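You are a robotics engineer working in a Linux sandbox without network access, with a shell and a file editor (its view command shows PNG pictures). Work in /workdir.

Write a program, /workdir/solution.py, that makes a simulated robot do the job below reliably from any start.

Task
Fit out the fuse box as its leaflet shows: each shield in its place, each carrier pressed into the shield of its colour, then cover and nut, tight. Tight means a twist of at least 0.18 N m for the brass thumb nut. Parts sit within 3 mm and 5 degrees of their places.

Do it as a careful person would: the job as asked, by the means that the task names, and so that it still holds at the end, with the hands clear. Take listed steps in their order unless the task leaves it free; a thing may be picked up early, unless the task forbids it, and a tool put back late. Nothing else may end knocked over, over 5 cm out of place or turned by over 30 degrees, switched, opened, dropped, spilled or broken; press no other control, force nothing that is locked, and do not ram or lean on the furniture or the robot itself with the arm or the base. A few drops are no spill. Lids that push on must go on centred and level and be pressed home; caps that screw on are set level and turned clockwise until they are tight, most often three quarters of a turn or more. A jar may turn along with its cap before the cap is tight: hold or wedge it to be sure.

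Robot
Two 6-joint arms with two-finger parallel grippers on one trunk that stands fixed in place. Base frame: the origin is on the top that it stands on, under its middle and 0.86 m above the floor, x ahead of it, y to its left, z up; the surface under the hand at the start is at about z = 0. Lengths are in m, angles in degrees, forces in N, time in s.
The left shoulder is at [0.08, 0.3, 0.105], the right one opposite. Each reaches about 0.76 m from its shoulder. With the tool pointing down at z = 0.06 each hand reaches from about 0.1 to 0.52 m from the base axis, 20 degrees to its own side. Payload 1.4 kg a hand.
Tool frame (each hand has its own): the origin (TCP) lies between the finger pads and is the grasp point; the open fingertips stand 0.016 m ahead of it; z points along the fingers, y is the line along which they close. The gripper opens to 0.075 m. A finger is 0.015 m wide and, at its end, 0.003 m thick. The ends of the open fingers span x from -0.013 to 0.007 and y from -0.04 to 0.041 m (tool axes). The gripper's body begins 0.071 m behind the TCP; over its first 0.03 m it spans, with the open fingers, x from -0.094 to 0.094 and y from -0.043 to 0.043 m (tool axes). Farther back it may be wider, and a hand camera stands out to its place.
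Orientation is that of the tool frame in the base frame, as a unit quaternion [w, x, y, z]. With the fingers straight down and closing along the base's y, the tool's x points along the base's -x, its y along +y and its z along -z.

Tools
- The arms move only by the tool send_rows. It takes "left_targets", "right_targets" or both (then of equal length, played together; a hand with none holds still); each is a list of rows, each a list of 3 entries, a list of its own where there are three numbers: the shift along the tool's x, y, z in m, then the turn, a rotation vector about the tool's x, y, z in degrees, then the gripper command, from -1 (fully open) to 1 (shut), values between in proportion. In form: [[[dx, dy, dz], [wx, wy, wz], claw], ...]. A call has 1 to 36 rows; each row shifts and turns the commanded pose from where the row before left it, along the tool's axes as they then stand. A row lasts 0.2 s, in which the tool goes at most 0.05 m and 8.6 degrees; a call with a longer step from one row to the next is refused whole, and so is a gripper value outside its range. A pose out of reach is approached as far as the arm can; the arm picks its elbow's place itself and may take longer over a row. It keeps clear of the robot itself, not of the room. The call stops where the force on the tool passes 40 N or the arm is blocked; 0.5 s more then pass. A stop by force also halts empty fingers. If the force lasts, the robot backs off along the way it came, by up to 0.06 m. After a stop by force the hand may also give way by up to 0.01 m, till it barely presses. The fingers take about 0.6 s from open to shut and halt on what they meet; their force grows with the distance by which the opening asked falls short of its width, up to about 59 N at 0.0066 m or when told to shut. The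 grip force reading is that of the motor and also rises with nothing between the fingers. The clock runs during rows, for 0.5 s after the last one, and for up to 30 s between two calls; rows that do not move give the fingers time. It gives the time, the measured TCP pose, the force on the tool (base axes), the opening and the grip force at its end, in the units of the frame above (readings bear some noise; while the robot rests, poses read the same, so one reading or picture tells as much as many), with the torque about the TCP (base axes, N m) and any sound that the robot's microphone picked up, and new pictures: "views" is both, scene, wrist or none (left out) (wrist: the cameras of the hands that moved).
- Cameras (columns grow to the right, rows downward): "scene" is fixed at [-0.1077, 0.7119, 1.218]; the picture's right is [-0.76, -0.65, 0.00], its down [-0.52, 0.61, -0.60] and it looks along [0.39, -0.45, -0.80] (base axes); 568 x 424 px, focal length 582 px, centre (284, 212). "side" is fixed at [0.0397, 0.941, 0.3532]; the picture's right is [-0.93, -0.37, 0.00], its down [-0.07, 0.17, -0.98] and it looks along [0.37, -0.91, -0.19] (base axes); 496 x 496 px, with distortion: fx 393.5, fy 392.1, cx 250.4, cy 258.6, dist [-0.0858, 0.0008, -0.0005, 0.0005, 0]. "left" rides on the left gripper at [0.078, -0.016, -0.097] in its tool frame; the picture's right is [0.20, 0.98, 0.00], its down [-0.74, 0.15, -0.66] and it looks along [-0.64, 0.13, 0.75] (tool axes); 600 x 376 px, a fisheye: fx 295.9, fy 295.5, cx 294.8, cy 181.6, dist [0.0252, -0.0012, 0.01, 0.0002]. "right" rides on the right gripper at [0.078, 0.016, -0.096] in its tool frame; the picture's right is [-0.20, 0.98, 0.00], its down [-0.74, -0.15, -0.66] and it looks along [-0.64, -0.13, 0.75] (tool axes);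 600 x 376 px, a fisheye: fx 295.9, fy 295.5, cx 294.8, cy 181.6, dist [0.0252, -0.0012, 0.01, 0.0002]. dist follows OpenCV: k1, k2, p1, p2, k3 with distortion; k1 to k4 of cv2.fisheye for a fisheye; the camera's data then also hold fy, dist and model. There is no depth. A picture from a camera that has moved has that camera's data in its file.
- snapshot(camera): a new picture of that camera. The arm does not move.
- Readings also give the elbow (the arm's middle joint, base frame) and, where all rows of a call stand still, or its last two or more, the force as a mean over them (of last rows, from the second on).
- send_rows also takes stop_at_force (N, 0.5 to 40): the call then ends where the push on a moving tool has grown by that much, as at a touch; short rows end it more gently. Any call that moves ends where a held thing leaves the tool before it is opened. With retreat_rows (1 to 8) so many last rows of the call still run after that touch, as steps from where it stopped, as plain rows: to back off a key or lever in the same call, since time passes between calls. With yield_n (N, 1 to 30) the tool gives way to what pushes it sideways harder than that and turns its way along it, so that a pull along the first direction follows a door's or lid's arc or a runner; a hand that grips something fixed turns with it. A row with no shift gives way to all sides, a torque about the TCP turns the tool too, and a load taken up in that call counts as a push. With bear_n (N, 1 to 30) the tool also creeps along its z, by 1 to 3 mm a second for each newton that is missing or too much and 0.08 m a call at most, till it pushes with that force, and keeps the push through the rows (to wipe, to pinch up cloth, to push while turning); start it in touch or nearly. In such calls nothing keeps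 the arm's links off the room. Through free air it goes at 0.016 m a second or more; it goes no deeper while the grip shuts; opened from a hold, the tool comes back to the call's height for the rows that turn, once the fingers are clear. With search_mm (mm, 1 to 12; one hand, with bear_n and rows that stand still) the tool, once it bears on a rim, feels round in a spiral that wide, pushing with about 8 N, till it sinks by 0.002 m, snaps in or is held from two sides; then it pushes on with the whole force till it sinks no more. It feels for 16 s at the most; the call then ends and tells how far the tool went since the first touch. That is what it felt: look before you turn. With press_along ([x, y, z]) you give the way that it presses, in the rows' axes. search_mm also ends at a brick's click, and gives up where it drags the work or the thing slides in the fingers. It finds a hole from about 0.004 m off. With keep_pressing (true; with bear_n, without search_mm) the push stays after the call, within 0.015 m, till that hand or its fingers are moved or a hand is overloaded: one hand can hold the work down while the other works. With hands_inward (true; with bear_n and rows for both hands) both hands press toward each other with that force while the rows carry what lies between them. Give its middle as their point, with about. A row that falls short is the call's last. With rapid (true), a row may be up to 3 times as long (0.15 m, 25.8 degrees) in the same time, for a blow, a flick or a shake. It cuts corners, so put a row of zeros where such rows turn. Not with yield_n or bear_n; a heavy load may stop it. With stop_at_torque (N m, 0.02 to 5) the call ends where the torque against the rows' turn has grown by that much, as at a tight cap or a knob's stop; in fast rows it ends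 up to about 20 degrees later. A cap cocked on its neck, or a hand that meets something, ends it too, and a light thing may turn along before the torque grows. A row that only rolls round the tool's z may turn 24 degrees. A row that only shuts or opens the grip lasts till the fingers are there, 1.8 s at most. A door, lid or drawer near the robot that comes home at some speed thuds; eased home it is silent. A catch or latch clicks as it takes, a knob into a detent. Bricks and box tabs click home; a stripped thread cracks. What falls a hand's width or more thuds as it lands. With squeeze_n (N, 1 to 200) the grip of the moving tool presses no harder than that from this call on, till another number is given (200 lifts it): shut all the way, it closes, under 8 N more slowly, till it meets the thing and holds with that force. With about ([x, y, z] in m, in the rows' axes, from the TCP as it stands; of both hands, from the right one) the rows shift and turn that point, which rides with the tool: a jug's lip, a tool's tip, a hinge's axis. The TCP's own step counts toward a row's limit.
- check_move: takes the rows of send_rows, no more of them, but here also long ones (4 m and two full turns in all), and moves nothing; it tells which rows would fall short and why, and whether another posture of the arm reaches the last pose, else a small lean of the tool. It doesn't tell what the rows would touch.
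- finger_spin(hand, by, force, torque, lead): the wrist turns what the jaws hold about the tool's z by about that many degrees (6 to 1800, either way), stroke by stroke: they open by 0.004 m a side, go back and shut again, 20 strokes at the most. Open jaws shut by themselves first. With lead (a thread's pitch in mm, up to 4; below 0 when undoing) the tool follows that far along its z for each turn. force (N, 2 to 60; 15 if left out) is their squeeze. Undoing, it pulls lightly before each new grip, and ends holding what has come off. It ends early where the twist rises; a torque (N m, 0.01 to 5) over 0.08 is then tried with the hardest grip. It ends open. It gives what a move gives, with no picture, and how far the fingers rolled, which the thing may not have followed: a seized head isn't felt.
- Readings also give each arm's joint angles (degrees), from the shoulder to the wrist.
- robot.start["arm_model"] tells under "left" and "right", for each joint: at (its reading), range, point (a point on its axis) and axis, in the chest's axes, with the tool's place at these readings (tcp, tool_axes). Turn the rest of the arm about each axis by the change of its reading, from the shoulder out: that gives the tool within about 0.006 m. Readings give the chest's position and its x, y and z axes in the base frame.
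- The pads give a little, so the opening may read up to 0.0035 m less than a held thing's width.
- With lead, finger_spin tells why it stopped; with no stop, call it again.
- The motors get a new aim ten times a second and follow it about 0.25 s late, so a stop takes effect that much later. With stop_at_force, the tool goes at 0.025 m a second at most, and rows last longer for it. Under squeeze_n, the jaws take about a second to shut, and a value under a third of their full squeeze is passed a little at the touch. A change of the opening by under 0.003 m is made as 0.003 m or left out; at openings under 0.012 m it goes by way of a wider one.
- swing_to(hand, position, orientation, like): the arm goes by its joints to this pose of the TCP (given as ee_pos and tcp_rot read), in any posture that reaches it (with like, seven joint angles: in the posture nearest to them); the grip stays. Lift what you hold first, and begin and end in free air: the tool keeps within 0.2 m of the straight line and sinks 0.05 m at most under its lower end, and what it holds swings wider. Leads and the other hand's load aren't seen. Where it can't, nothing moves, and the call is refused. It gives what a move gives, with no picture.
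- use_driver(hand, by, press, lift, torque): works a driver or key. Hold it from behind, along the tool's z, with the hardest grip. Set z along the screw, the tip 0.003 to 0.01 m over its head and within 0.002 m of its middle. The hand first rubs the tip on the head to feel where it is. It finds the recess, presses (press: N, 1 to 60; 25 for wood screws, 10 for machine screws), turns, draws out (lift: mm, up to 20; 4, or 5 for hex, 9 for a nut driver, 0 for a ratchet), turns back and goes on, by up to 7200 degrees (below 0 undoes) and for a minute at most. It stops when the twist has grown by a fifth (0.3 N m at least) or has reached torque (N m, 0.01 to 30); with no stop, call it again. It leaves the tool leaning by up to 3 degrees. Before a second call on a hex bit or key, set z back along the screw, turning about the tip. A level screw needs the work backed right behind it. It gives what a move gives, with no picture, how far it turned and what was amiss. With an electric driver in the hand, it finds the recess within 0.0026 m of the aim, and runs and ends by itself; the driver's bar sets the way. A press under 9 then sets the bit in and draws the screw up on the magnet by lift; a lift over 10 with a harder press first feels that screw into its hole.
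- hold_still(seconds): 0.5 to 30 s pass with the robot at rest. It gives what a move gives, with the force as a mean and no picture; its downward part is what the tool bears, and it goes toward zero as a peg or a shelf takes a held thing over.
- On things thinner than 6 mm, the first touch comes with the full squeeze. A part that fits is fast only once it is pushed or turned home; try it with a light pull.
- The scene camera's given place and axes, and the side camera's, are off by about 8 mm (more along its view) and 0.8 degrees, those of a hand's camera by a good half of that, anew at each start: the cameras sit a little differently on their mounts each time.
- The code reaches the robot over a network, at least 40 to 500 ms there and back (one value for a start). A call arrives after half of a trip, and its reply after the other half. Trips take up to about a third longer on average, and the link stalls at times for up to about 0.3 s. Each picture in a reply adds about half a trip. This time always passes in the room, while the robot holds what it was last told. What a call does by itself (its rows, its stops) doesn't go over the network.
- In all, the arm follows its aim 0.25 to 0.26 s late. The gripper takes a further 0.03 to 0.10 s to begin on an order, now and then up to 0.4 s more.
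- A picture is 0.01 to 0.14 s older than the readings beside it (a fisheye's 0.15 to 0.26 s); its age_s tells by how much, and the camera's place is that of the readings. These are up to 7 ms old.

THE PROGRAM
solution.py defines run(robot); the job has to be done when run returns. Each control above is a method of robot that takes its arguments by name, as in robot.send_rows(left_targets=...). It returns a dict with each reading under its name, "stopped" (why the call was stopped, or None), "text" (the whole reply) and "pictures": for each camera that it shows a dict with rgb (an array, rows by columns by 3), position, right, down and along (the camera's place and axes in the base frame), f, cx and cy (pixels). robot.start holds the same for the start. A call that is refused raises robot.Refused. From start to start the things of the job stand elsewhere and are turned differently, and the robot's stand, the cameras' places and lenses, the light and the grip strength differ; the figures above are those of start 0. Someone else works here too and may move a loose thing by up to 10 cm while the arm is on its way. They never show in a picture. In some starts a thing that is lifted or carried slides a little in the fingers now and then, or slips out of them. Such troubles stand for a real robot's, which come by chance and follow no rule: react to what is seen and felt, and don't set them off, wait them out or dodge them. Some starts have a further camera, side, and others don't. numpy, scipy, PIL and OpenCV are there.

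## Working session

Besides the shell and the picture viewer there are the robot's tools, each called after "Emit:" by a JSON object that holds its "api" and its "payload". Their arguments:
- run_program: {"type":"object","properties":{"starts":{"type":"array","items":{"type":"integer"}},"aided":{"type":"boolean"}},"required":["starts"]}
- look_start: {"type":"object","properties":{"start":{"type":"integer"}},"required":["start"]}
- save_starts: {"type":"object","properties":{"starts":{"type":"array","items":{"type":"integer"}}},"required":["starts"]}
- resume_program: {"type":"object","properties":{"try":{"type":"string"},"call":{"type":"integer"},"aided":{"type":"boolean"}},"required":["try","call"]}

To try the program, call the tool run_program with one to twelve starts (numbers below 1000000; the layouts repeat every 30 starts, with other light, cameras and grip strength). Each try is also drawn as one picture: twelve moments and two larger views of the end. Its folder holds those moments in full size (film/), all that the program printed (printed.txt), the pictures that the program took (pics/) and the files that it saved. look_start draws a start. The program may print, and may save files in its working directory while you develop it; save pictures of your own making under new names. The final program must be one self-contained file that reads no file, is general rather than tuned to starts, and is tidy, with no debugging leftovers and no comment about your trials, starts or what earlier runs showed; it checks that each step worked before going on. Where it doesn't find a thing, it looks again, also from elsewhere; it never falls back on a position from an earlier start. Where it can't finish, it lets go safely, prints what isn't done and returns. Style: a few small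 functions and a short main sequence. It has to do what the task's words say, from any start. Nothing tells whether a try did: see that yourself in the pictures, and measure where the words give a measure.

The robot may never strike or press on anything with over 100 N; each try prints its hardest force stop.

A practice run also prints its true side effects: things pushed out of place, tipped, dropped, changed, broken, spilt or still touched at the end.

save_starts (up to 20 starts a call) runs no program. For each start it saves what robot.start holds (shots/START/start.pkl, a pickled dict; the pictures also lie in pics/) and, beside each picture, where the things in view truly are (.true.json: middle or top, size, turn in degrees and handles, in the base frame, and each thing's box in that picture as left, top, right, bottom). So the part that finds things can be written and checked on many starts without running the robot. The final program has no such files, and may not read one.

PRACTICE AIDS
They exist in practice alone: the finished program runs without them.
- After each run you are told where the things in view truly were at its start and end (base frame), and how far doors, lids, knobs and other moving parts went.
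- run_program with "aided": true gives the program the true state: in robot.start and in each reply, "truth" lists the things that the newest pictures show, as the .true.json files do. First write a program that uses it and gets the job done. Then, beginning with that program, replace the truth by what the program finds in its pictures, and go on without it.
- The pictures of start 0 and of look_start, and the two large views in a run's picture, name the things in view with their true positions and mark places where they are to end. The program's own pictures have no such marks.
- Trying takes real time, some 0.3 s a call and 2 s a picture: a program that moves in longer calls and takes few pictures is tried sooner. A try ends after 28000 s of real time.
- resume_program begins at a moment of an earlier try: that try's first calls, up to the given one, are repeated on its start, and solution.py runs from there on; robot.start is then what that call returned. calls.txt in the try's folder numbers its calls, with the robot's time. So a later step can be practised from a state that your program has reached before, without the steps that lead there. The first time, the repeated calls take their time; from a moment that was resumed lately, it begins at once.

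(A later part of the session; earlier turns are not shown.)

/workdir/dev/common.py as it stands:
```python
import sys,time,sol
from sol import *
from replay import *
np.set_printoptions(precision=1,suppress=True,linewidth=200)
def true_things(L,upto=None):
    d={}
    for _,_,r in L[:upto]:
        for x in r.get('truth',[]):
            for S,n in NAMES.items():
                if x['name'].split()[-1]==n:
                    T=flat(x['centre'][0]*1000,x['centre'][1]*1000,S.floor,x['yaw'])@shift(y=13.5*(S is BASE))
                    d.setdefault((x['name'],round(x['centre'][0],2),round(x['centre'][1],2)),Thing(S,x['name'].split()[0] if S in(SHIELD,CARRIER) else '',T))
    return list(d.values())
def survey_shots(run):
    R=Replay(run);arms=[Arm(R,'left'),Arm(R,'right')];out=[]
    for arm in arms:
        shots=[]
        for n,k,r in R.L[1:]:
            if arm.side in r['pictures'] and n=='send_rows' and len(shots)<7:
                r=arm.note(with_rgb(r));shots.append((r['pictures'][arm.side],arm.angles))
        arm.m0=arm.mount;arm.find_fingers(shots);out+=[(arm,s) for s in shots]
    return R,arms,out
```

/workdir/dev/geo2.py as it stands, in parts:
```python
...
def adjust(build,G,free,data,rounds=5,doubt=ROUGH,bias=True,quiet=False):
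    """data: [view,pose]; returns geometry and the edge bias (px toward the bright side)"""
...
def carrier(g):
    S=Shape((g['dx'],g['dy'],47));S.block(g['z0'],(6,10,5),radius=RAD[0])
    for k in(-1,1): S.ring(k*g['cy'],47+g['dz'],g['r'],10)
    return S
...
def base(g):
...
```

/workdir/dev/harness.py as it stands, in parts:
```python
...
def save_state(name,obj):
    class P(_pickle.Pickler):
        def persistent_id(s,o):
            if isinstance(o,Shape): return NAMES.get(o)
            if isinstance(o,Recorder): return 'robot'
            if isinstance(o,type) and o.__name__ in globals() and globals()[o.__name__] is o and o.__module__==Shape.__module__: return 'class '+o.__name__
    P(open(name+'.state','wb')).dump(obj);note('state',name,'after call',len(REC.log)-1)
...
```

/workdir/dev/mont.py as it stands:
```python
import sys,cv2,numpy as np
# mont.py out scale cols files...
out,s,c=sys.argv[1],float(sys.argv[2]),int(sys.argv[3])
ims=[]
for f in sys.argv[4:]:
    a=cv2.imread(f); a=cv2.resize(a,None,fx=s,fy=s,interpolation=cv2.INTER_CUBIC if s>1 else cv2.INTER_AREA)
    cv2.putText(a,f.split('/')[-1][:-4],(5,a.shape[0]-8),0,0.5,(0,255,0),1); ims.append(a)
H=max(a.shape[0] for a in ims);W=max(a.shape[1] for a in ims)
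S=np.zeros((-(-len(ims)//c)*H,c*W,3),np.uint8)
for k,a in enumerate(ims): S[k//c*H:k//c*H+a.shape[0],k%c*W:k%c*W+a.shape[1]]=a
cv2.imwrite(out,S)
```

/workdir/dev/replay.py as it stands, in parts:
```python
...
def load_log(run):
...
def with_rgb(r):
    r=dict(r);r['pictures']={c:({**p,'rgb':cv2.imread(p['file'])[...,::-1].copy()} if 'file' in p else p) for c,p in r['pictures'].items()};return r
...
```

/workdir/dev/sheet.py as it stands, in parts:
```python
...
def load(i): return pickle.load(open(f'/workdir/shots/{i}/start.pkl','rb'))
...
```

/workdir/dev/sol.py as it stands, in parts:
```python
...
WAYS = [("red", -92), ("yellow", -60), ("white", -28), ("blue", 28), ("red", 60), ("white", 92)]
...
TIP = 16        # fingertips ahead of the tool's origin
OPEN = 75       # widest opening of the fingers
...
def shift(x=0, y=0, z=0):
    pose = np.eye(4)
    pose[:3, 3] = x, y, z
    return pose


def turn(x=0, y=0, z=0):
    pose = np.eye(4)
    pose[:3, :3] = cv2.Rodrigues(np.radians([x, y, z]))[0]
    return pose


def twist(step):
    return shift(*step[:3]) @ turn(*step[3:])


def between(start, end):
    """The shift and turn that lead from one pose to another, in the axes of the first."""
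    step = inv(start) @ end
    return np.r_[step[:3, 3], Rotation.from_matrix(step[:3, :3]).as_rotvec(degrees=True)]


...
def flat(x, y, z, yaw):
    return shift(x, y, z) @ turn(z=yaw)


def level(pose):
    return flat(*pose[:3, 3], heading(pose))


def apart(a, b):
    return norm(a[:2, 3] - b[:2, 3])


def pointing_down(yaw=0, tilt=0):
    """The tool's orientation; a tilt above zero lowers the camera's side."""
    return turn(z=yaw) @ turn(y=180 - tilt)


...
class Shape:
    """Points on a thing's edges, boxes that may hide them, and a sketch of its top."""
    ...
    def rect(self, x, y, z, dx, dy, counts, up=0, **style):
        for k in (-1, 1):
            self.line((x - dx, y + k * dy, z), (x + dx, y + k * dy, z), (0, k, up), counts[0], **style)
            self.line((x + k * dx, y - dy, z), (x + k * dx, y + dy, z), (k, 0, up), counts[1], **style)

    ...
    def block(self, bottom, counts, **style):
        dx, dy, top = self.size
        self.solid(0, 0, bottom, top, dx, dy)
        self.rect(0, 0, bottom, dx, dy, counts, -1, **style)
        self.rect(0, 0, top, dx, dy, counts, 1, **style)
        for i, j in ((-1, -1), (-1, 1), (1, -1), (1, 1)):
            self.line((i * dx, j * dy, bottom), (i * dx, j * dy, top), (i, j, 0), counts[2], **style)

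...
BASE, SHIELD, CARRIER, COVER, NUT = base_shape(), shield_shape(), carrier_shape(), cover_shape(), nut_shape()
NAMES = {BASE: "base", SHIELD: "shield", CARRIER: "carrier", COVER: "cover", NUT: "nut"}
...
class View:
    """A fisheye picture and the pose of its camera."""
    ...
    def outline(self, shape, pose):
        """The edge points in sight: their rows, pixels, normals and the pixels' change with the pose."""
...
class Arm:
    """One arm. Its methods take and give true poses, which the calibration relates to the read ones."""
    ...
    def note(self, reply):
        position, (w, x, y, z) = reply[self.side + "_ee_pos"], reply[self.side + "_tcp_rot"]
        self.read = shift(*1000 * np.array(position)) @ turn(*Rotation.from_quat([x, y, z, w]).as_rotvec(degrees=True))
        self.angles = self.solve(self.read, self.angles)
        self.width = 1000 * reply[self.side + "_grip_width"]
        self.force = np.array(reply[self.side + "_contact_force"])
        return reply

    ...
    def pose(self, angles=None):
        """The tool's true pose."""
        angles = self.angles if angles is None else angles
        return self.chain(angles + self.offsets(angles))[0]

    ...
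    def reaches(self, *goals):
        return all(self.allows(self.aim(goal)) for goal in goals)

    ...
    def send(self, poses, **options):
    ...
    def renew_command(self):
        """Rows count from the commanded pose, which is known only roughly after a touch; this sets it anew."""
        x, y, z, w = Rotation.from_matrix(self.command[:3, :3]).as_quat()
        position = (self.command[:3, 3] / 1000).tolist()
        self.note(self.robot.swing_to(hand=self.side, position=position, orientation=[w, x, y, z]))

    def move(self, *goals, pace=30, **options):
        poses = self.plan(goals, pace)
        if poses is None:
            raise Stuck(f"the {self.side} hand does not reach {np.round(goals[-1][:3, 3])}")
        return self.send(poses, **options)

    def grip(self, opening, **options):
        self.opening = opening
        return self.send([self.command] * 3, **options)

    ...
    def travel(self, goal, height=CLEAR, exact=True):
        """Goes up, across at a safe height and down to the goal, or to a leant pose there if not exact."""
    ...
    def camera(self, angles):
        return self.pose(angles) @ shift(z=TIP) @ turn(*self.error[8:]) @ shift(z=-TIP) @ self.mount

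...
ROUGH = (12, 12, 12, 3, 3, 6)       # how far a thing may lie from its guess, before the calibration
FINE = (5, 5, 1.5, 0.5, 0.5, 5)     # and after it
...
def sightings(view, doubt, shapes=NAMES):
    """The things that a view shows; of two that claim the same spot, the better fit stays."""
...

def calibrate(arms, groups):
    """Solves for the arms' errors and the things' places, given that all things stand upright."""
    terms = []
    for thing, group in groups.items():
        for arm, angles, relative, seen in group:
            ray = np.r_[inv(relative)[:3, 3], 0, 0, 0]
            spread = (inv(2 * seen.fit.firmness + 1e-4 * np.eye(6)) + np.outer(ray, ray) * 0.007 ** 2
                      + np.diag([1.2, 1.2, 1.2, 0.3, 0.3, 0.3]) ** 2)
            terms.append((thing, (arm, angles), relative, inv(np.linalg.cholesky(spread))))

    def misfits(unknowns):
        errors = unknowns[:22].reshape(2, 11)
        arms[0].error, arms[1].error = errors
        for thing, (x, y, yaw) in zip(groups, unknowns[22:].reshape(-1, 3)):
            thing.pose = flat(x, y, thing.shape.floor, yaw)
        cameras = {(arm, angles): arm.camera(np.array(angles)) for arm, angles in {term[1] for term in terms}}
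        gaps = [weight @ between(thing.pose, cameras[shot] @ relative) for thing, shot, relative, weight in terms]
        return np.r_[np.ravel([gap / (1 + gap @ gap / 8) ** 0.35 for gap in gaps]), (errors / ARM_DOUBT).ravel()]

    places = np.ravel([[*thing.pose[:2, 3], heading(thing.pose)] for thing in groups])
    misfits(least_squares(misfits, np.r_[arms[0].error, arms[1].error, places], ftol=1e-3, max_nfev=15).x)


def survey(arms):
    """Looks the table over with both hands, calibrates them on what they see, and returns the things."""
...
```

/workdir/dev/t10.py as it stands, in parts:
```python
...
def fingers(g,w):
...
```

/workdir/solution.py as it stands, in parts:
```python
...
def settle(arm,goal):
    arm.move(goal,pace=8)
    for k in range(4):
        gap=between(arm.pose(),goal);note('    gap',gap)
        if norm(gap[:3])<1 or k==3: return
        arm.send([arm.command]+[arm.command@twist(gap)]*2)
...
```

```bash
cd /workdir/dev; python - <<'E'
s=open('src/d_arm.py').read()
s=s.replace('''    def grip(self, opening, **options):''','''    def settle(self, goal, within=0.7, pace=8):
        """Goes to the goal, then makes up for what the joints' friction left of the way."""
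        self.move(goal, pace=pace)
        for _ in range(3):
            gap = between(self.pose(), goal)
            note('      gap', gap)  # DEV
            if norm((goal - self.pose())[:3, 3] * (1, 1, 0.5)) < within:
                return
            self.send([self.command] + [self.command @ twist(0.8 * gap)] * 2)

    def slide(self, *offsets, **options):
        """One row to each of the offsets, which count from the commanded pose along the table's axes."""
        return self.send([self.command] + [shift(*offset) @ self.command for offset in offsets], **options)

    def press(self, force, rows=4, **options):
        return self.slide(*np.zeros((rows, 3)), bear_n=force, press_along=(-self.pose()[2, :3]).tolist(), **options)

    def grip(self, opening, **options):''')
open('src/d_arm.py','w').write(s)
s=open('src/e_survey.py').read()
s=s.replace("    calibrate(arms, groups)\n    return list(groups)","    calibrate(arms, groups)\n    return list(groups)")
open('src/e_survey.py','w').write(s)
E
cat > src/f_steps.py <<'E'
# ---------------------------------------------------------------- taking and setting down

Grip = namedtuple("Grip", "depth width squeeze")
GRIPS = {SHIELD: Grip(6.5, 46, 25), CARRIER: Grip(15, 44, 50), COVER: Grip(22, 59, 20), NUT: Grip(9, 25.6, 20)}
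PARKING = {"left": shift(240, 340, 320) @ pointing_down(0, 50), "right": shift(240, -250, 320) @ pointing_down(0, 50)}
HELD = (2, 2, 2, 2, 4, 2)


def holding(arm, shape, *places):
    """The tool's pose on such a thing, with the least tilt that reaches all the places; else None."""
    for tilt in range(0, 16 if shape is SHIELD else 26, 2):
        grip = (shift(z=shape.size[2] - GRIPS[shape].depth) @ pointing_down(180 * (arm.side == "right"), tilt)
                @ shift(z=-TIP))
        if all(arm.reaches(shift(z=up) @ place @ grip) for place in places for up in (0, 35)):
            return grip
    return None


class Bench:
    """The two arms and what is known of the things."""

    def __init__(self, robot):
        self.arms = self.left, self.right = Arm(robot, "left"), Arm(robot, "right")
        self.things = survey(self.arms)
        self.base = next(thing for thing in self.things if thing.shape is BASE)

    def make_room(self, arm):
        for other in self.arms:
            if other is not arm and apart(other.pose(), PARKING[other.side]) > 15:
                other.travel(PARKING[other.side], exact=False)

    def refit(self, view, thing, doubt, span=0):
        view.blockers = [(other.shape, other.pose) for other in self.things
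                         if other is not thing and apart(other.pose, thing.pose) < 170]
        fit = view.fit(thing.shape, thing.pose, doubt, span, (-2, 0, 2))
        fit = view.fit(thing.shape, fit.pose, doubt)
        note('   ', thing, '%.2f' % fit.score, fit.count, between(thing.pose, fit.pose))  # DEV
        show(view, thing.shape, fit.pose)  # DEV
        if fit.score > 0.2:
            thing.pose = fit.pose
        return fit

    def look(self, arm):
        view = arm.look()
        if arm.load:
            arm.load.pose = arm.pose() @ arm.grasp
            self.refit(view, arm.load, HELD)
            arm.grasp = inv(arm.pose()) @ arm.load.pose
        return view

    def take(self, arm, thing, place):
        depth, width, squeeze = GRIPS[thing.shape]
        grip = holding(arm, thing.shape, thing.pose, place)
        note('take', thing, arm.side, 'tilt %.0f' % np.degrees(np.arcsin(abs(grip[0, 2]))))  # DEV
        self.make_room(arm)
        arm.opening = min(OPEN, width + 12)
        arm.travel(shift(z=depth + 15) @ level(thing.pose) @ grip)
        view = self.look(arm)
        if self.refit(view, thing, FINE, 10).score < 0.4:
            arm.travel(shift(z=70) @ thing.pose @ grip, exact=False)
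            found = [seen for seen in sightings(arm.look(), FINE, [thing.shape]) if seen.colour == thing.colour]
            thing.pose = level(min(found, key=lambda seen: apart(seen.fit.pose, thing.pose)).fit.pose)
            return self.take(arm, thing, place)
        arm.settle(shift(z=depth + 3) @ level(thing.pose) @ grip, 1.5)
        self.refit(self.look(arm), thing, FINE)
        arm.settle(level(thing.pose) @ grip, 1)
        arm.grip(0, squeeze_n=squeeze)
        arm.load, arm.grasp = thing, inv(arm.pose()) @ thing.pose
        note('   width %.1f' % arm.width)  # DEV
        arm.move(shift(z=30) @ arm.pose(), pace=6)
        self.look(arm)

    def line_up(self, arm, anchor, seat, heights):
        arm.travel(anchor.pose @ seat @ shift(z=heights[0]) @ inv(arm.grasp))
        for height in heights[1:]:
            self.refit(self.look(arm), anchor, (5, 5, 5, 1, 1, 2), 10)
            note('   rel', between(anchor.pose @ seat, arm.load.pose))  # DEV
            arm.settle(anchor.pose @ seat @ shift(z=height) @ inv(arm.grasp))

    def let_go(self, arm):
        thing, arm.load = arm.load, None
        thing.pose = arm.pose() @ arm.grasp
        arm.command = arm.read
        arm.grip(min(OPEN, GRIPS[thing.shape].width + 10))
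        arm.slide(*[(0, 0, up) for up in (3, 8, 16, 25, 25)])
        arm.renew_command()
        view = self.look(arm)
        self.refit(view, thing, (3, 3, 3, 3, 3, 3))
        return view

    def place_shield(self, arm, thing, x):
        seat = shift(x=x)
        self.take(arm, thing, self.base.pose @ seat)
        self.line_up(arm, self.base, seat, (22, 9, 7))
        arm.slide(*[(0, 0, -down) for down in (2, 4, 6, 8, 8)])
        note('   down', between(self.base.pose @ seat, arm.pose() @ arm.grasp), arm.force)  # DEV
        arm.press(3)
        note('   pressed', between(self.base.pose @ seat, arm.pose() @ arm.grasp), arm.force)  # DEV
        self.refit(self.let_go(arm), self.base, (5, 5, 5, 1, 1, 2))
        note('   PLACED', between(self.base.pose @ seat, thing.pose), true_rel(thing, x))  # DEV
E
cat >> harness.py <<'E'
def show(view,S,T):
    if not hasattr(view,'dev'):
        view.dev=cv2.resize((255*(view.rgb.clip(0,255)/255.)**0.7).astype(np.uint8),None,fx=2,fy=2,interpolation=cv2.INTER_CUBIC)[...,::-1].copy();view.n=len(REC.log)-1
    for u in (view.outline(S,T)[1]+0.5)*2-0.5: cv2.circle(view.dev,tuple(np.rint(u*16).astype(int)),13,(0,255,0),-1,cv2.LINE_AA,4)
    cv2.imwrite('v%03d.jpg'%view.n,view.dev)
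def true_rel(thing,x=0):
    for n,k,r in REC.log[::-1]:
        for t in r.get('truth',[]):
            if t['name'].endswith('base'): REC.base=flat(t['centre'][0]*1000,t['centre'][1]*1000,36,t['yaw'])@shift(y=14.5)
        if hasattr(REC,'base') and r.get('truth'): break
    else: return ''
    r=[r for n,k,r in REC.log if r.get('truth')][-1]
    c=[np.r_[between(REC.base@shift(x=x),flat(t['centre'][0]*1000,t['centre'][1]*1000,t['foot_top_z'][0]*1000,t['yaw']))[[0,1,2,5]],t['tilt']] for t in r['truth'] if t['name'].endswith(NAMES[thing.shape]) and t['name'].startswith(thing.colour)]
    return 'TRUE %s'%min(c,key=lambda v:norm(v[:2])) if c else 'TRUE unseen'
E
cat > build.sh <<'E'
#!/bin/sh
# build.sh [experiment.py] : library -> dev/sol.py ; practice program -> solution.py
cd /workdir/dev
cat src/*.py | grep -v '# DEV$' > sol.py
cat src/*.py $1 harness.py > ../solution.py
E
cat > x4.py <<'E'

def run(robot):
    b=Bench(robot);save_state('survey',b)
    left=sorted([t for t in b.things if t.shape is SHIELD],key=lambda t:-t.pose[1,3]+t.pose[0,3]*0.2)
    for k,(colour,x) in enumerate(WAYS):
        thing=[t for t in left if t.colour==colour][0];left.remove(thing)
        b.place_shield(b.left,thing,x)
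    save_state('shields',b)
    c=[t for t in b.things if t.shape is CARRIER and t.colour=='blue'][0]
    b.take(b.right,c,b.base.pose@shift(x=92))
    sh=min([t for t in b.things if t.shape is SHIELD],key=lambda t:t.pose[1,3])
    b.line_up(b.right,sh,np.eye(4),(30,18,15))
    b.refit(b.look(b.right),sh,(5,5,5,1,1,2))
    save_state('carrier',b)
E
./build.sh x4.py
```

```text
(no output)
```

Emit:
{"api": "run_program", "payload": {"starts": [0], "aided": true}}

```text
start 0: the program ran to its end; ended at 312 s after 189 calls; force stops 0; side effects: fb carrier4 is still touched; picture: runs/012_start0/film.png
truly, at the start (base frame, m): fuse box base middle [0.234, 0.183, 0.044], turned -91.0 degrees; red fuse shield middle [0.28, -0.063, 0.01], turned -90.0 degrees; yellow fuse shield middle [0.208, -0.008, 0.01], turned -90.0 degrees; white fuse shield middle [0.352, -0.063, 0.01], turned -90.0 degrees; blue fuse shield middle [0.352, -0.008, 0.01], turned -90.0 degrees; red fuse shield middle [0.208, -0.063, 0.01], turned -90.0 degrees; white fuse shield middle [0.28, -0.008, 0.01], turned -90.0 degrees; fuse box cover middle [0.416, 0.22, 0.023], turned -96.0 degrees; red fuse carrier middle [0.315, -0.167, 0.029], turned -90.0 degrees; yellow fuse carrier middle [0.395, -0.223, 0.029], turned -90.0 degrees; white fuse carrier middle [0.235, -0.223, 0.029], turned -90.0 degrees; blue fuse carrier middle [0.235, -0.167, 0.029], turned -90.0 degrees; red fuse carrier middle [0.395, -0.167, 0.029], turned -90.0 degrees; white fuse carrier middle [0.315, -0.223, 0.029], turned -90.0 degrees; brass thumb nut middle [0.178, -0.195, 0.011], turned -90.0 degrees; carrier tray middle [0.29, -0.195, 0.013], turned -90.0 degrees
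truly, at the end (base frame, m): fuse box base middle [0.234, 0.183, 0.044], turned -91.0 degrees; red fuse shield middle [0.246, 0.123, 0.042], turned -92.0 degrees; yellow fuse shield middle [0.249, 0.243, 0.042], turned -91.0 degrees; white fuse shield middle [0.245, 0.09, 0.042], turned -92.0 degrees; blue fuse shield middle [0.246, 0.157, 0.044], turned -91.0 degrees; red fuse shield middle [0.249, 0.275, 0.042], turned -92.0 degrees; white fuse shield middle [0.248, 0.211, 0.042], turned -91.0 degrees; fuse box cover middle [0.416, 0.22, 0.023], turned -96.0 degrees; red fuse carrier middle [0.315, -0.168, 0.029], turned -90.0 degrees; yellow fuse carrier middle [0.395, -0.223, 0.029], turned -90.0 degrees; white fuse carrier middle [0.235, -0.223, 0.029], turned -90.0 degrees; blue fuse carrier middle [0.248, 0.091, 0.074], turned -95.0 degrees; red fuse carrier middle [0.395, -0.168, 0.029], turned -90.0 degrees; white fuse carrier middle [0.315, -0.223, 0.029], turned -90.0 degrees; brass thumb nut middle [0.178, -0.195, 0.011], turned -90.0 degrees; shield tray middle [0.28, -0.035, 0.007], turned -90.0 degrees
truly, parts that move: kitchen scale tare button slides from 0 (shut) to 2 (open) mm: -0 at the start, -0 to -0 on the way, -0 at the end
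calls 190 cpu 41 real 424
```

```bash
cd /workdir/runs; grep -v gap $(ls -d 0* | tail -1)/notes.txt | grep -E "take|rel|down|PLACED|state|carrier"
```

```text
[28] state survey after call 28
[28] take red shield left tilt 0
[42]    rel [-3.4 -0.6 20.   1.3  0.3  0.5]
[45]    rel [-0.6  0.8  8.2  0.1  0.7 -0.1]
[50]    down [ 1.   0.2 -0.9 -0.1 -0.1 -0.2] [ 0.3 -0.3  0.3]
[55]    PLACED [ 0.1  0.  -0.9 -0.7 -0.5 -1.2] TRUE [ 0.8 -1.1  0.  -1.   0. ]
[55] take yellow shield left tilt 0
[68]    rel [-0.4 -2.2 22.   0.1  0.5  0.4]
[72]    rel [-0.1 -0.1  9.3  0.3  0.   0.3]
[74]    down [ 1.2  0.1 -0.7  0.2 -0.3 -0.1] [ 1.1 -1.6  4. ]
[79]    PLACED [-0.5  0.7 -0.2 -0.4  0.8 -0.2] TRUE [-0.3 -0.5  0.   0.   0. ]
[79] take white shield left tilt 0
[90]    rel [ 1.2  0.9 22.8  0.1  0.4  0.7]
[92]    rel [0.7 1.  9.3 0.4 0.7 0.3]
[96]    down [ 2.1  0.  -0.6  0.1 -0.6 -0.1] [ 0.8 -0.6  4.8]
[101]    PLACED [-0.   0.5 -0.7 -0.1  0.4  0.4] TRUE [-0.2 -1.   0.   0.   0. ]
[101] take blue shield left tilt 0
[111]    rel [-0.4 -1.6 23.3 -0.3 -0.   0.5]
[116]    rel [ 0.5  0.8  7.9  0.7  0.7 -0.6]
[118]    down [-0.6 -0.3  1.5  0.2  0.2  0.2] [ 0.9 -2.3 10.6]
[123]    PLACED [-3.6  0.2  2.1 -0.1  8.3  0.3] TRUE [-2.2 -2.   0.   0.   9. ]
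[123] take red shield left tilt 0
[134]    rel [-1.1 -1.5 24.7 -1.  -0.4  0.3]
[137]    rel [ 0.6 -0.4  8.3  1.1  1.   0.1]
[140]    down [ 0.7  0.1 -0.2  0.3 -0.6  0.1] [ 0.1 -0.5  0.5]
[145]    PLACED [-1.2  0.6  0.7  0.3  1.5 -0. ] TRUE [-0.2 -1.5  0.  -1.   0. ]
[145] take white shield left tilt 4
[158]    rel [-1.7  1.7 23.7  0.9  1.2  0.6]
[161]    rel [-1.6  1.   8.9  0.2 -0.3  0.6]
[164]    down [-0.  -0.4  0.7  0.   0.   0. ] [-0.8 -0.8  0.3]
[169]    PLACED [-0.4  0.4 -0.9 -0.6 -0.7 -0.9] TRUE [ 0.8 -1.9  0.  -1.   0. ]
[169] state shields after call 169
[169] take blue carrier right tilt 6
[172]     blue carrier 0.64 74 [ 1.1  0.8  0.6  0.1 -0.4 -0. ]
[175]     blue carrier 0.60 74 [-0.1 -0.6  0.1 -0.  -0.2  0.1]
[180]     blue carrier 0.54 53 [-0.   0.1  0.6 -0.1 -0.4  0.2]
[182]     blue carrier 0.74 54 [ 1.1 -1.3  0.5 -1.3 -1.4  0.9]
[182]    rel [ 0.   0.8 31.7 -1.2 -1.1  0.8]
[186]     blue carrier 0.67 53 [ 0.2 -0.5 -0.  -0.9 -0.2  1. ]
[186]    rel [ 0.2 -0.9 16.3 -0.9 -0.6  1. ]
[189]     blue carrier 0.64 53 [ 0.   0.  -0.   0.1 -0.   0.2]
[189] state carrier after call 189
```

```bash
cd /workdir/runs/012_start0; sed -n '/take blue shield/,/take red shield/p' notes.txt | cut -c1-140; tail -22 notes.txt | cut -c1-140; python ../../dev/mont.py ../../dev/t.png 0.55 2 v116.jpg v123.jpg v180.jpg v189.jpg
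```

```text
[101] take blue shield left tilt 0
[103]     blue shield 0.52 71 [ 0.  -0.   0.4 -0.  -0.2 -0.6]
[104]       gap [ 0.3  1.3  1.3 -0.   0.   0.4]
[105]     blue shield 0.49 71 [-0.2  0.2 -0.1 -0.  -0.1  0.4]
[106]       gap [-0.3  0.6  0.9 -0.   0.  -0. ]
[107]    width 45.6
[109]     blue shield 0.55 58 [-0.2 -0.5 -0.8  0.2  0.9  0.3]
[111]     blue shield 0.39 50 [-0.2  0.   0.2  0.1  0.3  0.4]
[111]     base 0.69 128 [-0.3  1.1  0.3  0.4  0.1  0. ]
[111]    rel [-0.4 -1.6 23.3 -0.3 -0.   0.5]
[112]       gap [-0.7  0.4  1.3 -0.4 -0.   0.5]
[113]       gap [ 0.7  0.1 -0.4  0.2  0.  -0.1]
[114]       gap [ 0.7  0.1 -0.4  0.2  0.  -0.1]
[116]     blue shield 0.40 44 [ 0.1  0.1 -0.4  0.7  0.7 -0.5]
[116]     base 0.66 127 [-0.8  0.   0.4 -0.  -0.1  0.2]
[116]    rel [ 0.5  0.8  7.9  0.7  0.7 -0.6]
[117]       gap [ 0.1 -0.5  0.1  0.1 -0.1  0.2]
[118]    down [-0.6 -0.3  1.5  0.2  0.2  0.2] [ 0.9 -2.3 10.6]
[119]    pressed [-0.6 -0.3  1.9  0.1  0.1  0.1] [ 0.2 -0.9  3.6]
[123]     blue shield 0.58 49 [-2.4  0.5  0.  -0.3  8.1  0.2]
[123]     base 0.67 171 [ 0.6 -0.  -0.2 -0.1 -0.  -0. ]
[123]    PLACED [-3.6  0.2  2.1 -0.1  8.3  0.3] TRUE [-2.2 -2.   0.   0.   9. ]
[123] take red shield left tilt 0
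[172]     blue carrier 0.64 74 [ 1.1  0.8  0.6  0.1 -0.4 -0. ]
[173]       gap [-1.4  1.8  0.5 -0.  -0.1 -0.5]
[174]       gap [ 0.6  0.1 -0.9  0.2  0.   0.3]
[175]     blue carrier 0.60 74 [-0.1 -0.6  0.1 -0.  -0.2  0.1]
[176]       gap [-0.5  1.   1.2  0.1  0.  -0.1]
[177]       gap [-0.3 -0.1  0.6  0.3 -0.1  0.1]
[178]    width 43.2
[180]     blue carrier 0.54 53 [-0.   0.1  0.6 -0.1 -0.4  0.2]
[182]     blue carrier 0.74 54 [ 1.1 -1.3  0.5 -1.3 -1.4  0.9]
[182]     white shield 0.87 59 [ 0.4 -1.4 -0.4 -0.1  0.   0. ]
[182]    rel [ 0.   0.8 31.7 -1.2 -1.1  0.8]
[183]       gap [ 1.  -0.2 -1.5  0.2 -0.   0.2]
[184]       gap [-0.2 -0.6 -0.9  0.2 -0.   0. ]
[185]       gap [-0.3  0.4 -0.6  0.1  0.  -0.1]
[186]     blue carrier 0.67 53 [ 0.2 -0.5 -0.  -0.9 -0.2  1. ]
[186]     white shield 0.83 44 [ 0.1  0.7  1.1 -0.1  0.4 -0.2]
[186]    rel [ 0.2 -0.9 16.3 -0.9 -0.6  1. ]
[187]       gap [-0.2  0.1 -1.5  0.8 -0.2  0.4]
[188]       gap [ 0.   0.1 -0.6 -0.2 -0.1 -0.2]
[189]     blue carrier 0.64 53 [ 0.   0.  -0.   0.1 -0.   0.2]
[189]     white shield 0.78 47 [-0.4 -1.4  0.  -0.1  0.2  0.3]
[189] state carrier after call 189
```

View /workdir/dev/t.png

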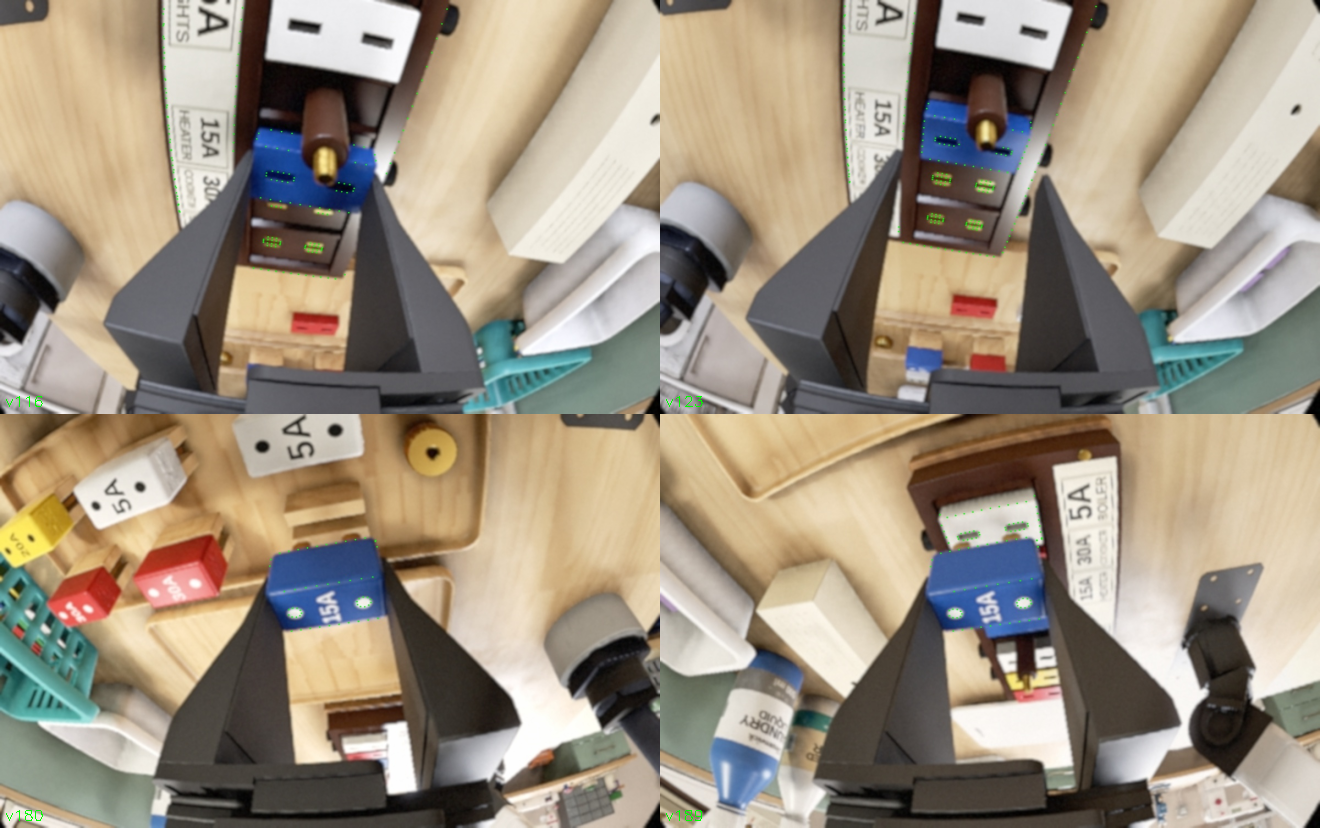

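```bash
cd /workdir/runs/012_start0; python - <<'E'
import pickle,cv2,numpy as np,glob
L=pickle.load(open('log.pkl','rb'))
for i in (175,178,179,180,181,182,183,186,187,188,189):
    r=L[i][2];print(i,r['right_ee_pos'],r['right_tcp_rot'],r['right_grip_width'],r['right_contact_force'],[(x['centre'],x['yaw'],x['tilt'],x['size']) for x in r.get('truth',[]) if x['name'].startswith('blue fuse c')])
F=sorted(glob.glob('pics/*right.png'))[-4:];print(F)
c=[cv2.resize(cv2.imread(f)[70:220,225:375],None,fx=4,fy=4,interpolation=cv2.INTER_CUBIC) for f in (F[0],F[3])]
cv2.imwrite('../../dev/t.png',np.hstack(c))
E
```

```text
175 [0.2348, -0.1693, 0.071] [0.037, -0.702, 0.71, 0.045] 0.0559 [0.3, -0.1, -0.4] [([0.235, -0.167, 0.029], -90.0, 0, [0.024, 0.044, 0.047])]
178 [0.2342, -0.1697, 0.0536] [0.038, -0.702, 0.71, 0.045] 0.0432 [0.2, 0.3, -0.5] [([0.235, -0.167, 0.029], -90.0, 0, [0.024, 0.044, 0.047])]
179 [0.2351, -0.1687, 0.0832] [0.038, -0.702, 0.71, 0.045] 0.0432 [0.1, -0.1, -1.7] [([0.236, -0.167, 0.058], -90.0, 0, [0.024, 0.044, 0.047])]
180 [0.2351, -0.1686, 0.0832] [0.038, -0.702, 0.71, 0.045] 0.0432 [-0.1, 0.0, -1.3] [([0.236, -0.167, 0.058], -90.0, 0, [0.024, 0.044, 0.047])]
181 [0.2455, 0.0891, 0.1168] [0.047, -0.686, 0.725, 0.051] 0.0432 [-1.7, -2.5, -0.7] [([0.247, 0.092, 0.09], -93.0, 1, [0.024, 0.044, 0.047])]
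182 [0.2456, 0.0892, 0.117] [0.048, -0.686, 0.725, 0.05] 0.0432 [-1.9, -2.6, -2.6] [([0.247, 0.092, 0.091], -93.0, 1, [0.024, 0.044, 0.047])]
183 [0.2438, 0.0897, 0.1018] [0.061, -0.682, 0.727, 0.05] 0.0432 [0.9, 2.4, 1.4] [([0.246, 0.092, 0.075], -93.0, 2, [0.024, 0.044, 0.047])]
186 [0.2443, 0.0883, 0.1026] [0.062, -0.68, 0.729, 0.05] 0.0432 [1.0, 1.8, -0.2] [([0.246, 0.092, 0.075], -93.0, 2, [0.024, 0.044, 0.047])]
187 [0.2445, 0.088, 0.0997] [0.066, -0.676, 0.732, 0.051] 0.0432 [0.9, 2.6, 1.6] [([0.246, 0.091, 0.073], -94.0, 3, [0.024, 0.044, 0.047])]
188 [0.2445, 0.0881, 0.1006] [0.072, -0.672, 0.736, 0.046] 0.0432 [0.9, 1.1, -0.2] [([0.248, 0.091, 0.074], -95.0, 3, [0.024, 0.044, 0.047])]
189 [0.2445, 0.0881, 0.1007] [0.072, -0.672, 0.736, 0.046] 0.0432 [-0.4, 0.6, -0.8] [([0.248, 0.091, 0.074], -95.0, 3, [0.024, 0.044, 0.047])]
['pics/209_right.png', 'pics/212_right.png', 'pics/216_right.png', 'pics/219_right.png']
```

View /workdir/dev/t.png

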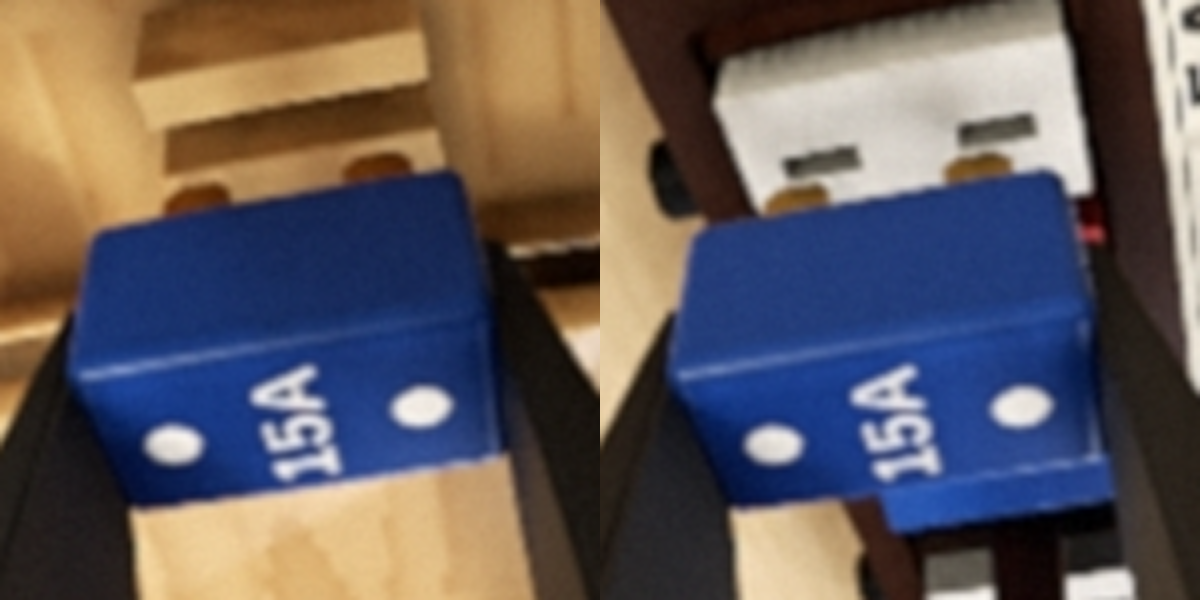

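```bash
cd /workdir/dev
cat >> common.py <<'E'
def load_state(path,robot=None):
    class U(pickle.Unpickler):
        def persistent_load(s,k):
            return robot if k=='robot' else getattr(sol,k[6:]) if k.startswith('class ') else {n:S for S,n in NAMES.items()}[k]
    return U(open('/workdir/runs/'+path+'.state','rb')).load()
def shots_of(run,b,first=29):
    """(call, arm, picture, reply) for each picture; the arm is updated to that call"""
    for i,(n,k,r) in enumerate(load_log(run)):
        for a in b.arms:
            if i>=first and a.side+'_ee_pos' in r:
                if a.side in r['pictures']:
                    a.angles=a.zero;a.note(r);yield i,a,with_rgb(r)['pictures'][a.side],r
E
cat > t22.py <<'E'
from common import *
b=load_state('012_start0/survey')
def shield(rad,only=False):
    S=Shape((13,23,12));S.block(0,(6,10,2),radius=rad)
    if only: S.edges=S.edges[:0]
    for k in(-1,1): S.rect(0,k*12,12,2.15,5.45,(4,4),sign=1)
    return S
for i,a,pic,r in shots_of('012_start0',b):
    if a.side=='left' and a.width<47:
        v=View(pic,inv(a.pose())@a.camera(a.angles))
        g=inv(shift(z=5.5)@pointing_down(0,4*(i>145))@shift(z=-TIP));g=v.fit(shield(0),g,(2,1,2,1,3,1),5).pose
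        out=[]
        for rad in(0,1,2):
            f=v.fit(shield(rad),g,(5,5,5,5,5,5));out.append('%.2f %s'%(f.score,between(shift(z=TIP+5.5)@turn(y=180),f.pose)))
        f2=v.fit(shield(0,True),f.pose,(5,5,5,.1,.1,.1))
        print(i,*out,between(f.pose,f2.pose)[:3])
E
python t22.py
```

```text
40 0.47 [ 0.4  0.2 -0.5 -0.1  0.9  0.2] 0.39 [-1.1 -0.1  1.6 -1.   0.9 -0.5] 0.34 [-2.   0.1  1.8 -0.2  2.9  0.2] [ 0.6  0.2 -1. ]
42 0.48 [ 0.5  0.5 -0.7  1.4  1.3  1. ] 0.42 [-0.9  0.1  0.9  0.1  1.7  0.1] 0.51 [-1.8  0.4  0.8  1.8  4.7  1.4] [ 0.5  0.  -0.6]
45 0.47 [ 0.4  0.4 -0.9  0.9  1.9  0.8] 0.45 [-0.7  0.2  0.6  0.7  2.2  0.5] 0.51 [-1.7  0.5  0.7  1.9  5.   1.4] [ 0.4 -0.  -0.6]
66 0.62 [ 0.5  0.3 -1.2  0.6  1.   0.5] 0.55 [-0.5  0.2 -0.2  0.3  1.3  0.3] 0.60 [-1.7  0.3  0.3  0.8  4.3  0.7] [ 0.5 -0.  -0.6]
68 0.60 [ 0.5  0.4 -1.5  1.1  1.6  0.8] 0.56 [-0.5  0.2 -0.1  0.5  0.9  0.3] 0.63 [-1.6  0.3  0.   1.4  4.6  1. ] [ 0.3 -0.  -0.4]
72 0.58 [ 0.4  0.3 -1.3  0.7  1.8  0.7] 0.68 [-0.   0.1 -0.2  0.3 -2.   0.1] 0.60 [-1.6  0.4 -0.1  1.6  5.1  1.3] [ 0.3 -0.  -0.4]
88 0.61 [0.5 0.3 0.4 0.6 1.4 0.6] 0.59 [-0.3  0.2  1.4  0.7  1.4  0.4] 0.64 [-1.5  0.3  1.9  1.2  4.2  1.1] [ 0.7  0.  -0.8]
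90 0.58 [0.3 0.2 0.7 0.3 1.9 0.5] 0.52 [-0.4  0.2  1.7  0.3  1.3  0.2] 0.62 [-1.6  0.3  1.8  1.5  5.1  1.3] [ 0.3 -0.1 -0.4]
92 0.57 [0.3 0.3 0.7 0.8 2.3 0.7] 0.60 [-0.3  0.2  1.8  0.9  0.3  0.3] 0.64 [-1.6  0.4  1.8  1.8  5.5  1.5] [ 0.  -0.  -0.1]
109 0.46 [-0.2  0.2 -1.   0.3  0.7  0.4] 0.39 [-1.6 -0.2  1.1 -1.1  0.6 -0.9] 0.32 [-2.7 -0.5  1.8 -3.1  1.7 -2.2] [ 0.7  0.  -1.3]
111 0.35 [-0.4 -0.2 -0.2 -1.8 -0.2 -0.3] 0.38 [-0.9  0.3 -0.3  1.1  1.1  0.4] 0.39 [-1.6  0.1  0.9  0.4 -1.3 -0.2] [ 0.8  0.  -1.1]
116 0.33 [-0.4  0.2 -1.   0.5  2.   0.1] 0.38 [-0.9  0.1  0.1  0.4 -1.6 -0.2] 0.38 [-1.8  0.   1.5 -0.3 -2.  -0.4] [ 1.  -0.  -1.6]
132 0.45 [0.9 0.3 0.3 0.8 0.3 0.7] 0.36 [-0.7 -0.2  2.4 -0.8  0.2 -0.5] 0.27 [-1.8 -0.2  3.3 -0.6  1.2 -0.3] [ 0.6 -0.  -1.2]
134 0.39 [ 0.6 -0.1  0.9 -0.8  0.3  0.1] 0.35 [-0.4  0.   1.8  0.4  1.4  0.4] 0.41 [-1.2  0.3  1.4  1.5  4.3  1.3] [-0.1 -0.  -0. ]
137 0.34 [0.9 0.5 0.1 1.7 1.5 1.3] 0.33 [-0.4  0.1  1.6  0.4  1.9  0.5] 0.39 [-0.9 -0.   2.6  0.2 -1.8  0.2] [ 0.7  0.1 -1.1]
156 0.67 [-1.2  0.3  0.1  0.6  5.3  0.7] 0.65 [-1.9  0.3  1.2  0.7  5.   0.4] 0.67 [-3.3  0.3  2.   0.7  7.8  0.6] [ 0.5 -0.  -0.5]
158 0.58 [-1.4  0.3  0.4  0.5  5.6  0.7] 0.62 [-2.3  0.3  1.2  0.7  6.3  0.7] 0.68 [-3.5  0.2  2.   0.9  8.6  0.8] [ 0.3 -0.  -0.3]
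161 0.53 [-1.2  0.3  0.2  0.8  5.9  0.7] 0.55 [-2.2  0.3  1.2  0.9  6.2  0.6] 0.67 [-3.5  0.3  1.9  1.1  9.2  0.9] [ 0.3 -0.  -0.3]
```

```bash
cd /workdir/dev; cat > t23.py <<'E'
from geo2 import *
def base(g):
    S=Shape();S.boxes=BASE.boxes
    S.rect(0,g['yc'],0,g['bx'],g['by'],(40,20),weight=.5);S.rect(0,g['ly'],g['lz'],g['lx'],g['lw'],(50,10),sign=-1)
    for k in(-1,1):
        for j in(-1,1):
            for m in range(3):
                x=j*(g['w1']+m*g['pitch'])
                S.rect(x,k*g['cy'],g['cz'],g['sx'],g['sy'],(1,3),sign=1);S.rect(x,k*g['cy'],g['cz'],g['br'],g['sy'],(2,3),sign=-1,weight=.6)
    return S
b=load_state('012_start0/survey');data=[]
for run,st in(('012_start0',0),):
  for i,a,pic,r in shots_of(run,b,1):
    v=a.look((pic,a.angles))
    if apart(a.pose(),b.base.pose)>190: continue
    for x in r['truth']:
        if x['name'].endswith(('shield','carrier')) and x['centre'][2]>.035:
            S=SHIELD if 'shield' in x['name'] else CARRIER
            T=flat(x['centre'][0]*1000-1.5,x['centre'][1]*1000-2,x['foot_top_z'][0]*1000,x['yaw']);v.blockers.append((S,T))
    f=v.fit(BASE,b.base.pose,ROUGH,15,(-1,0,1));f=v.fit(BASE,f.pose,ROUGH)
    if f.score>.4: data.append([v,f.pose])
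for run in('006_start3','006_start7','005_start4','005_start10'):
    R,arms,shots=survey_shots(run);B=[t for t in true_things(R.L) if t.shape is BASE][0]
    for arm,shot in shots:
        v=arm.look(shot)
        if norm(B.pose[:3,3]-v.pose[:3,3])>300: continue
        f=v.fit(BASE,B.pose,ROUGH,24,(-4,-2,0,2,4));f=v.fit(BASE,f.pose,ROUGH)
        if f.score>.5: data.append([v,f.pose])
G=dict(yc=-14.5,bx=120.8,by=50.5,ly=-49.8,lz=.4,lx=114.2,lw=15.3,w1=28.,pitch=32.,cy=12.,cz=.3,sx=1.45,sy=4.8,br=3.85)
adjust(base,G,['yc','bx','by','ly','lz','lx','lw','w1','cy','cz','sx','sy','br'],data,rounds=8)
adjust(base,G,['yc','bx','by','ly','lz','lx','lw','cz','sx','sy','br'],data,rounds=8)
adjust(base,G,['yc','bx','by','ly','lz','lx','lw','cz','sx','sy','br'],data,rounds=8,bias=False)
E
python t23.py
```

```text
n 53 score 0.685 rms 0.209 bias 0.10 {'yc': -14.59, 'bx': 120.81, 'by': 50.61, 'ly': -49.97, 'lz': 0.26, 'lx': 114.14, 'lw': 15.16, 'w1': 28.0, 'pitch': 32.0, 'cy': 12.0, 'cz': 0.19, 'sx': 1.53, 'sy': 4.64, 'br': 3.8}
n 53 score 0.685 rms 0.210 bias 0.10 {'yc': -14.59, 'bx': 120.8, 'by': 50.6, 'ly': -49.97, 'lz': 0.25, 'lx': 114.13, 'lw': 15.16, 'w1': 28.0, 'pitch': 32.0, 'cy': 12.0, 'cz': 0.19, 'sx': 1.53, 'sy': 4.64, 'br': 3.8}
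n 53 score 0.705 rms 0.194 bias 0.00 {'yc': -14.59, 'bx': 120.84, 'by': 50.54, 'ly': -50.02, 'lz': 0.21, 'lx': 114.02, 'lw': 15.06, 'w1': 28.0, 'pitch': 32.0, 'cy': 12.0, 'cz': 0.12, 'sx': 1.64, 'sy': 4.53, 'br': 3.69}
```

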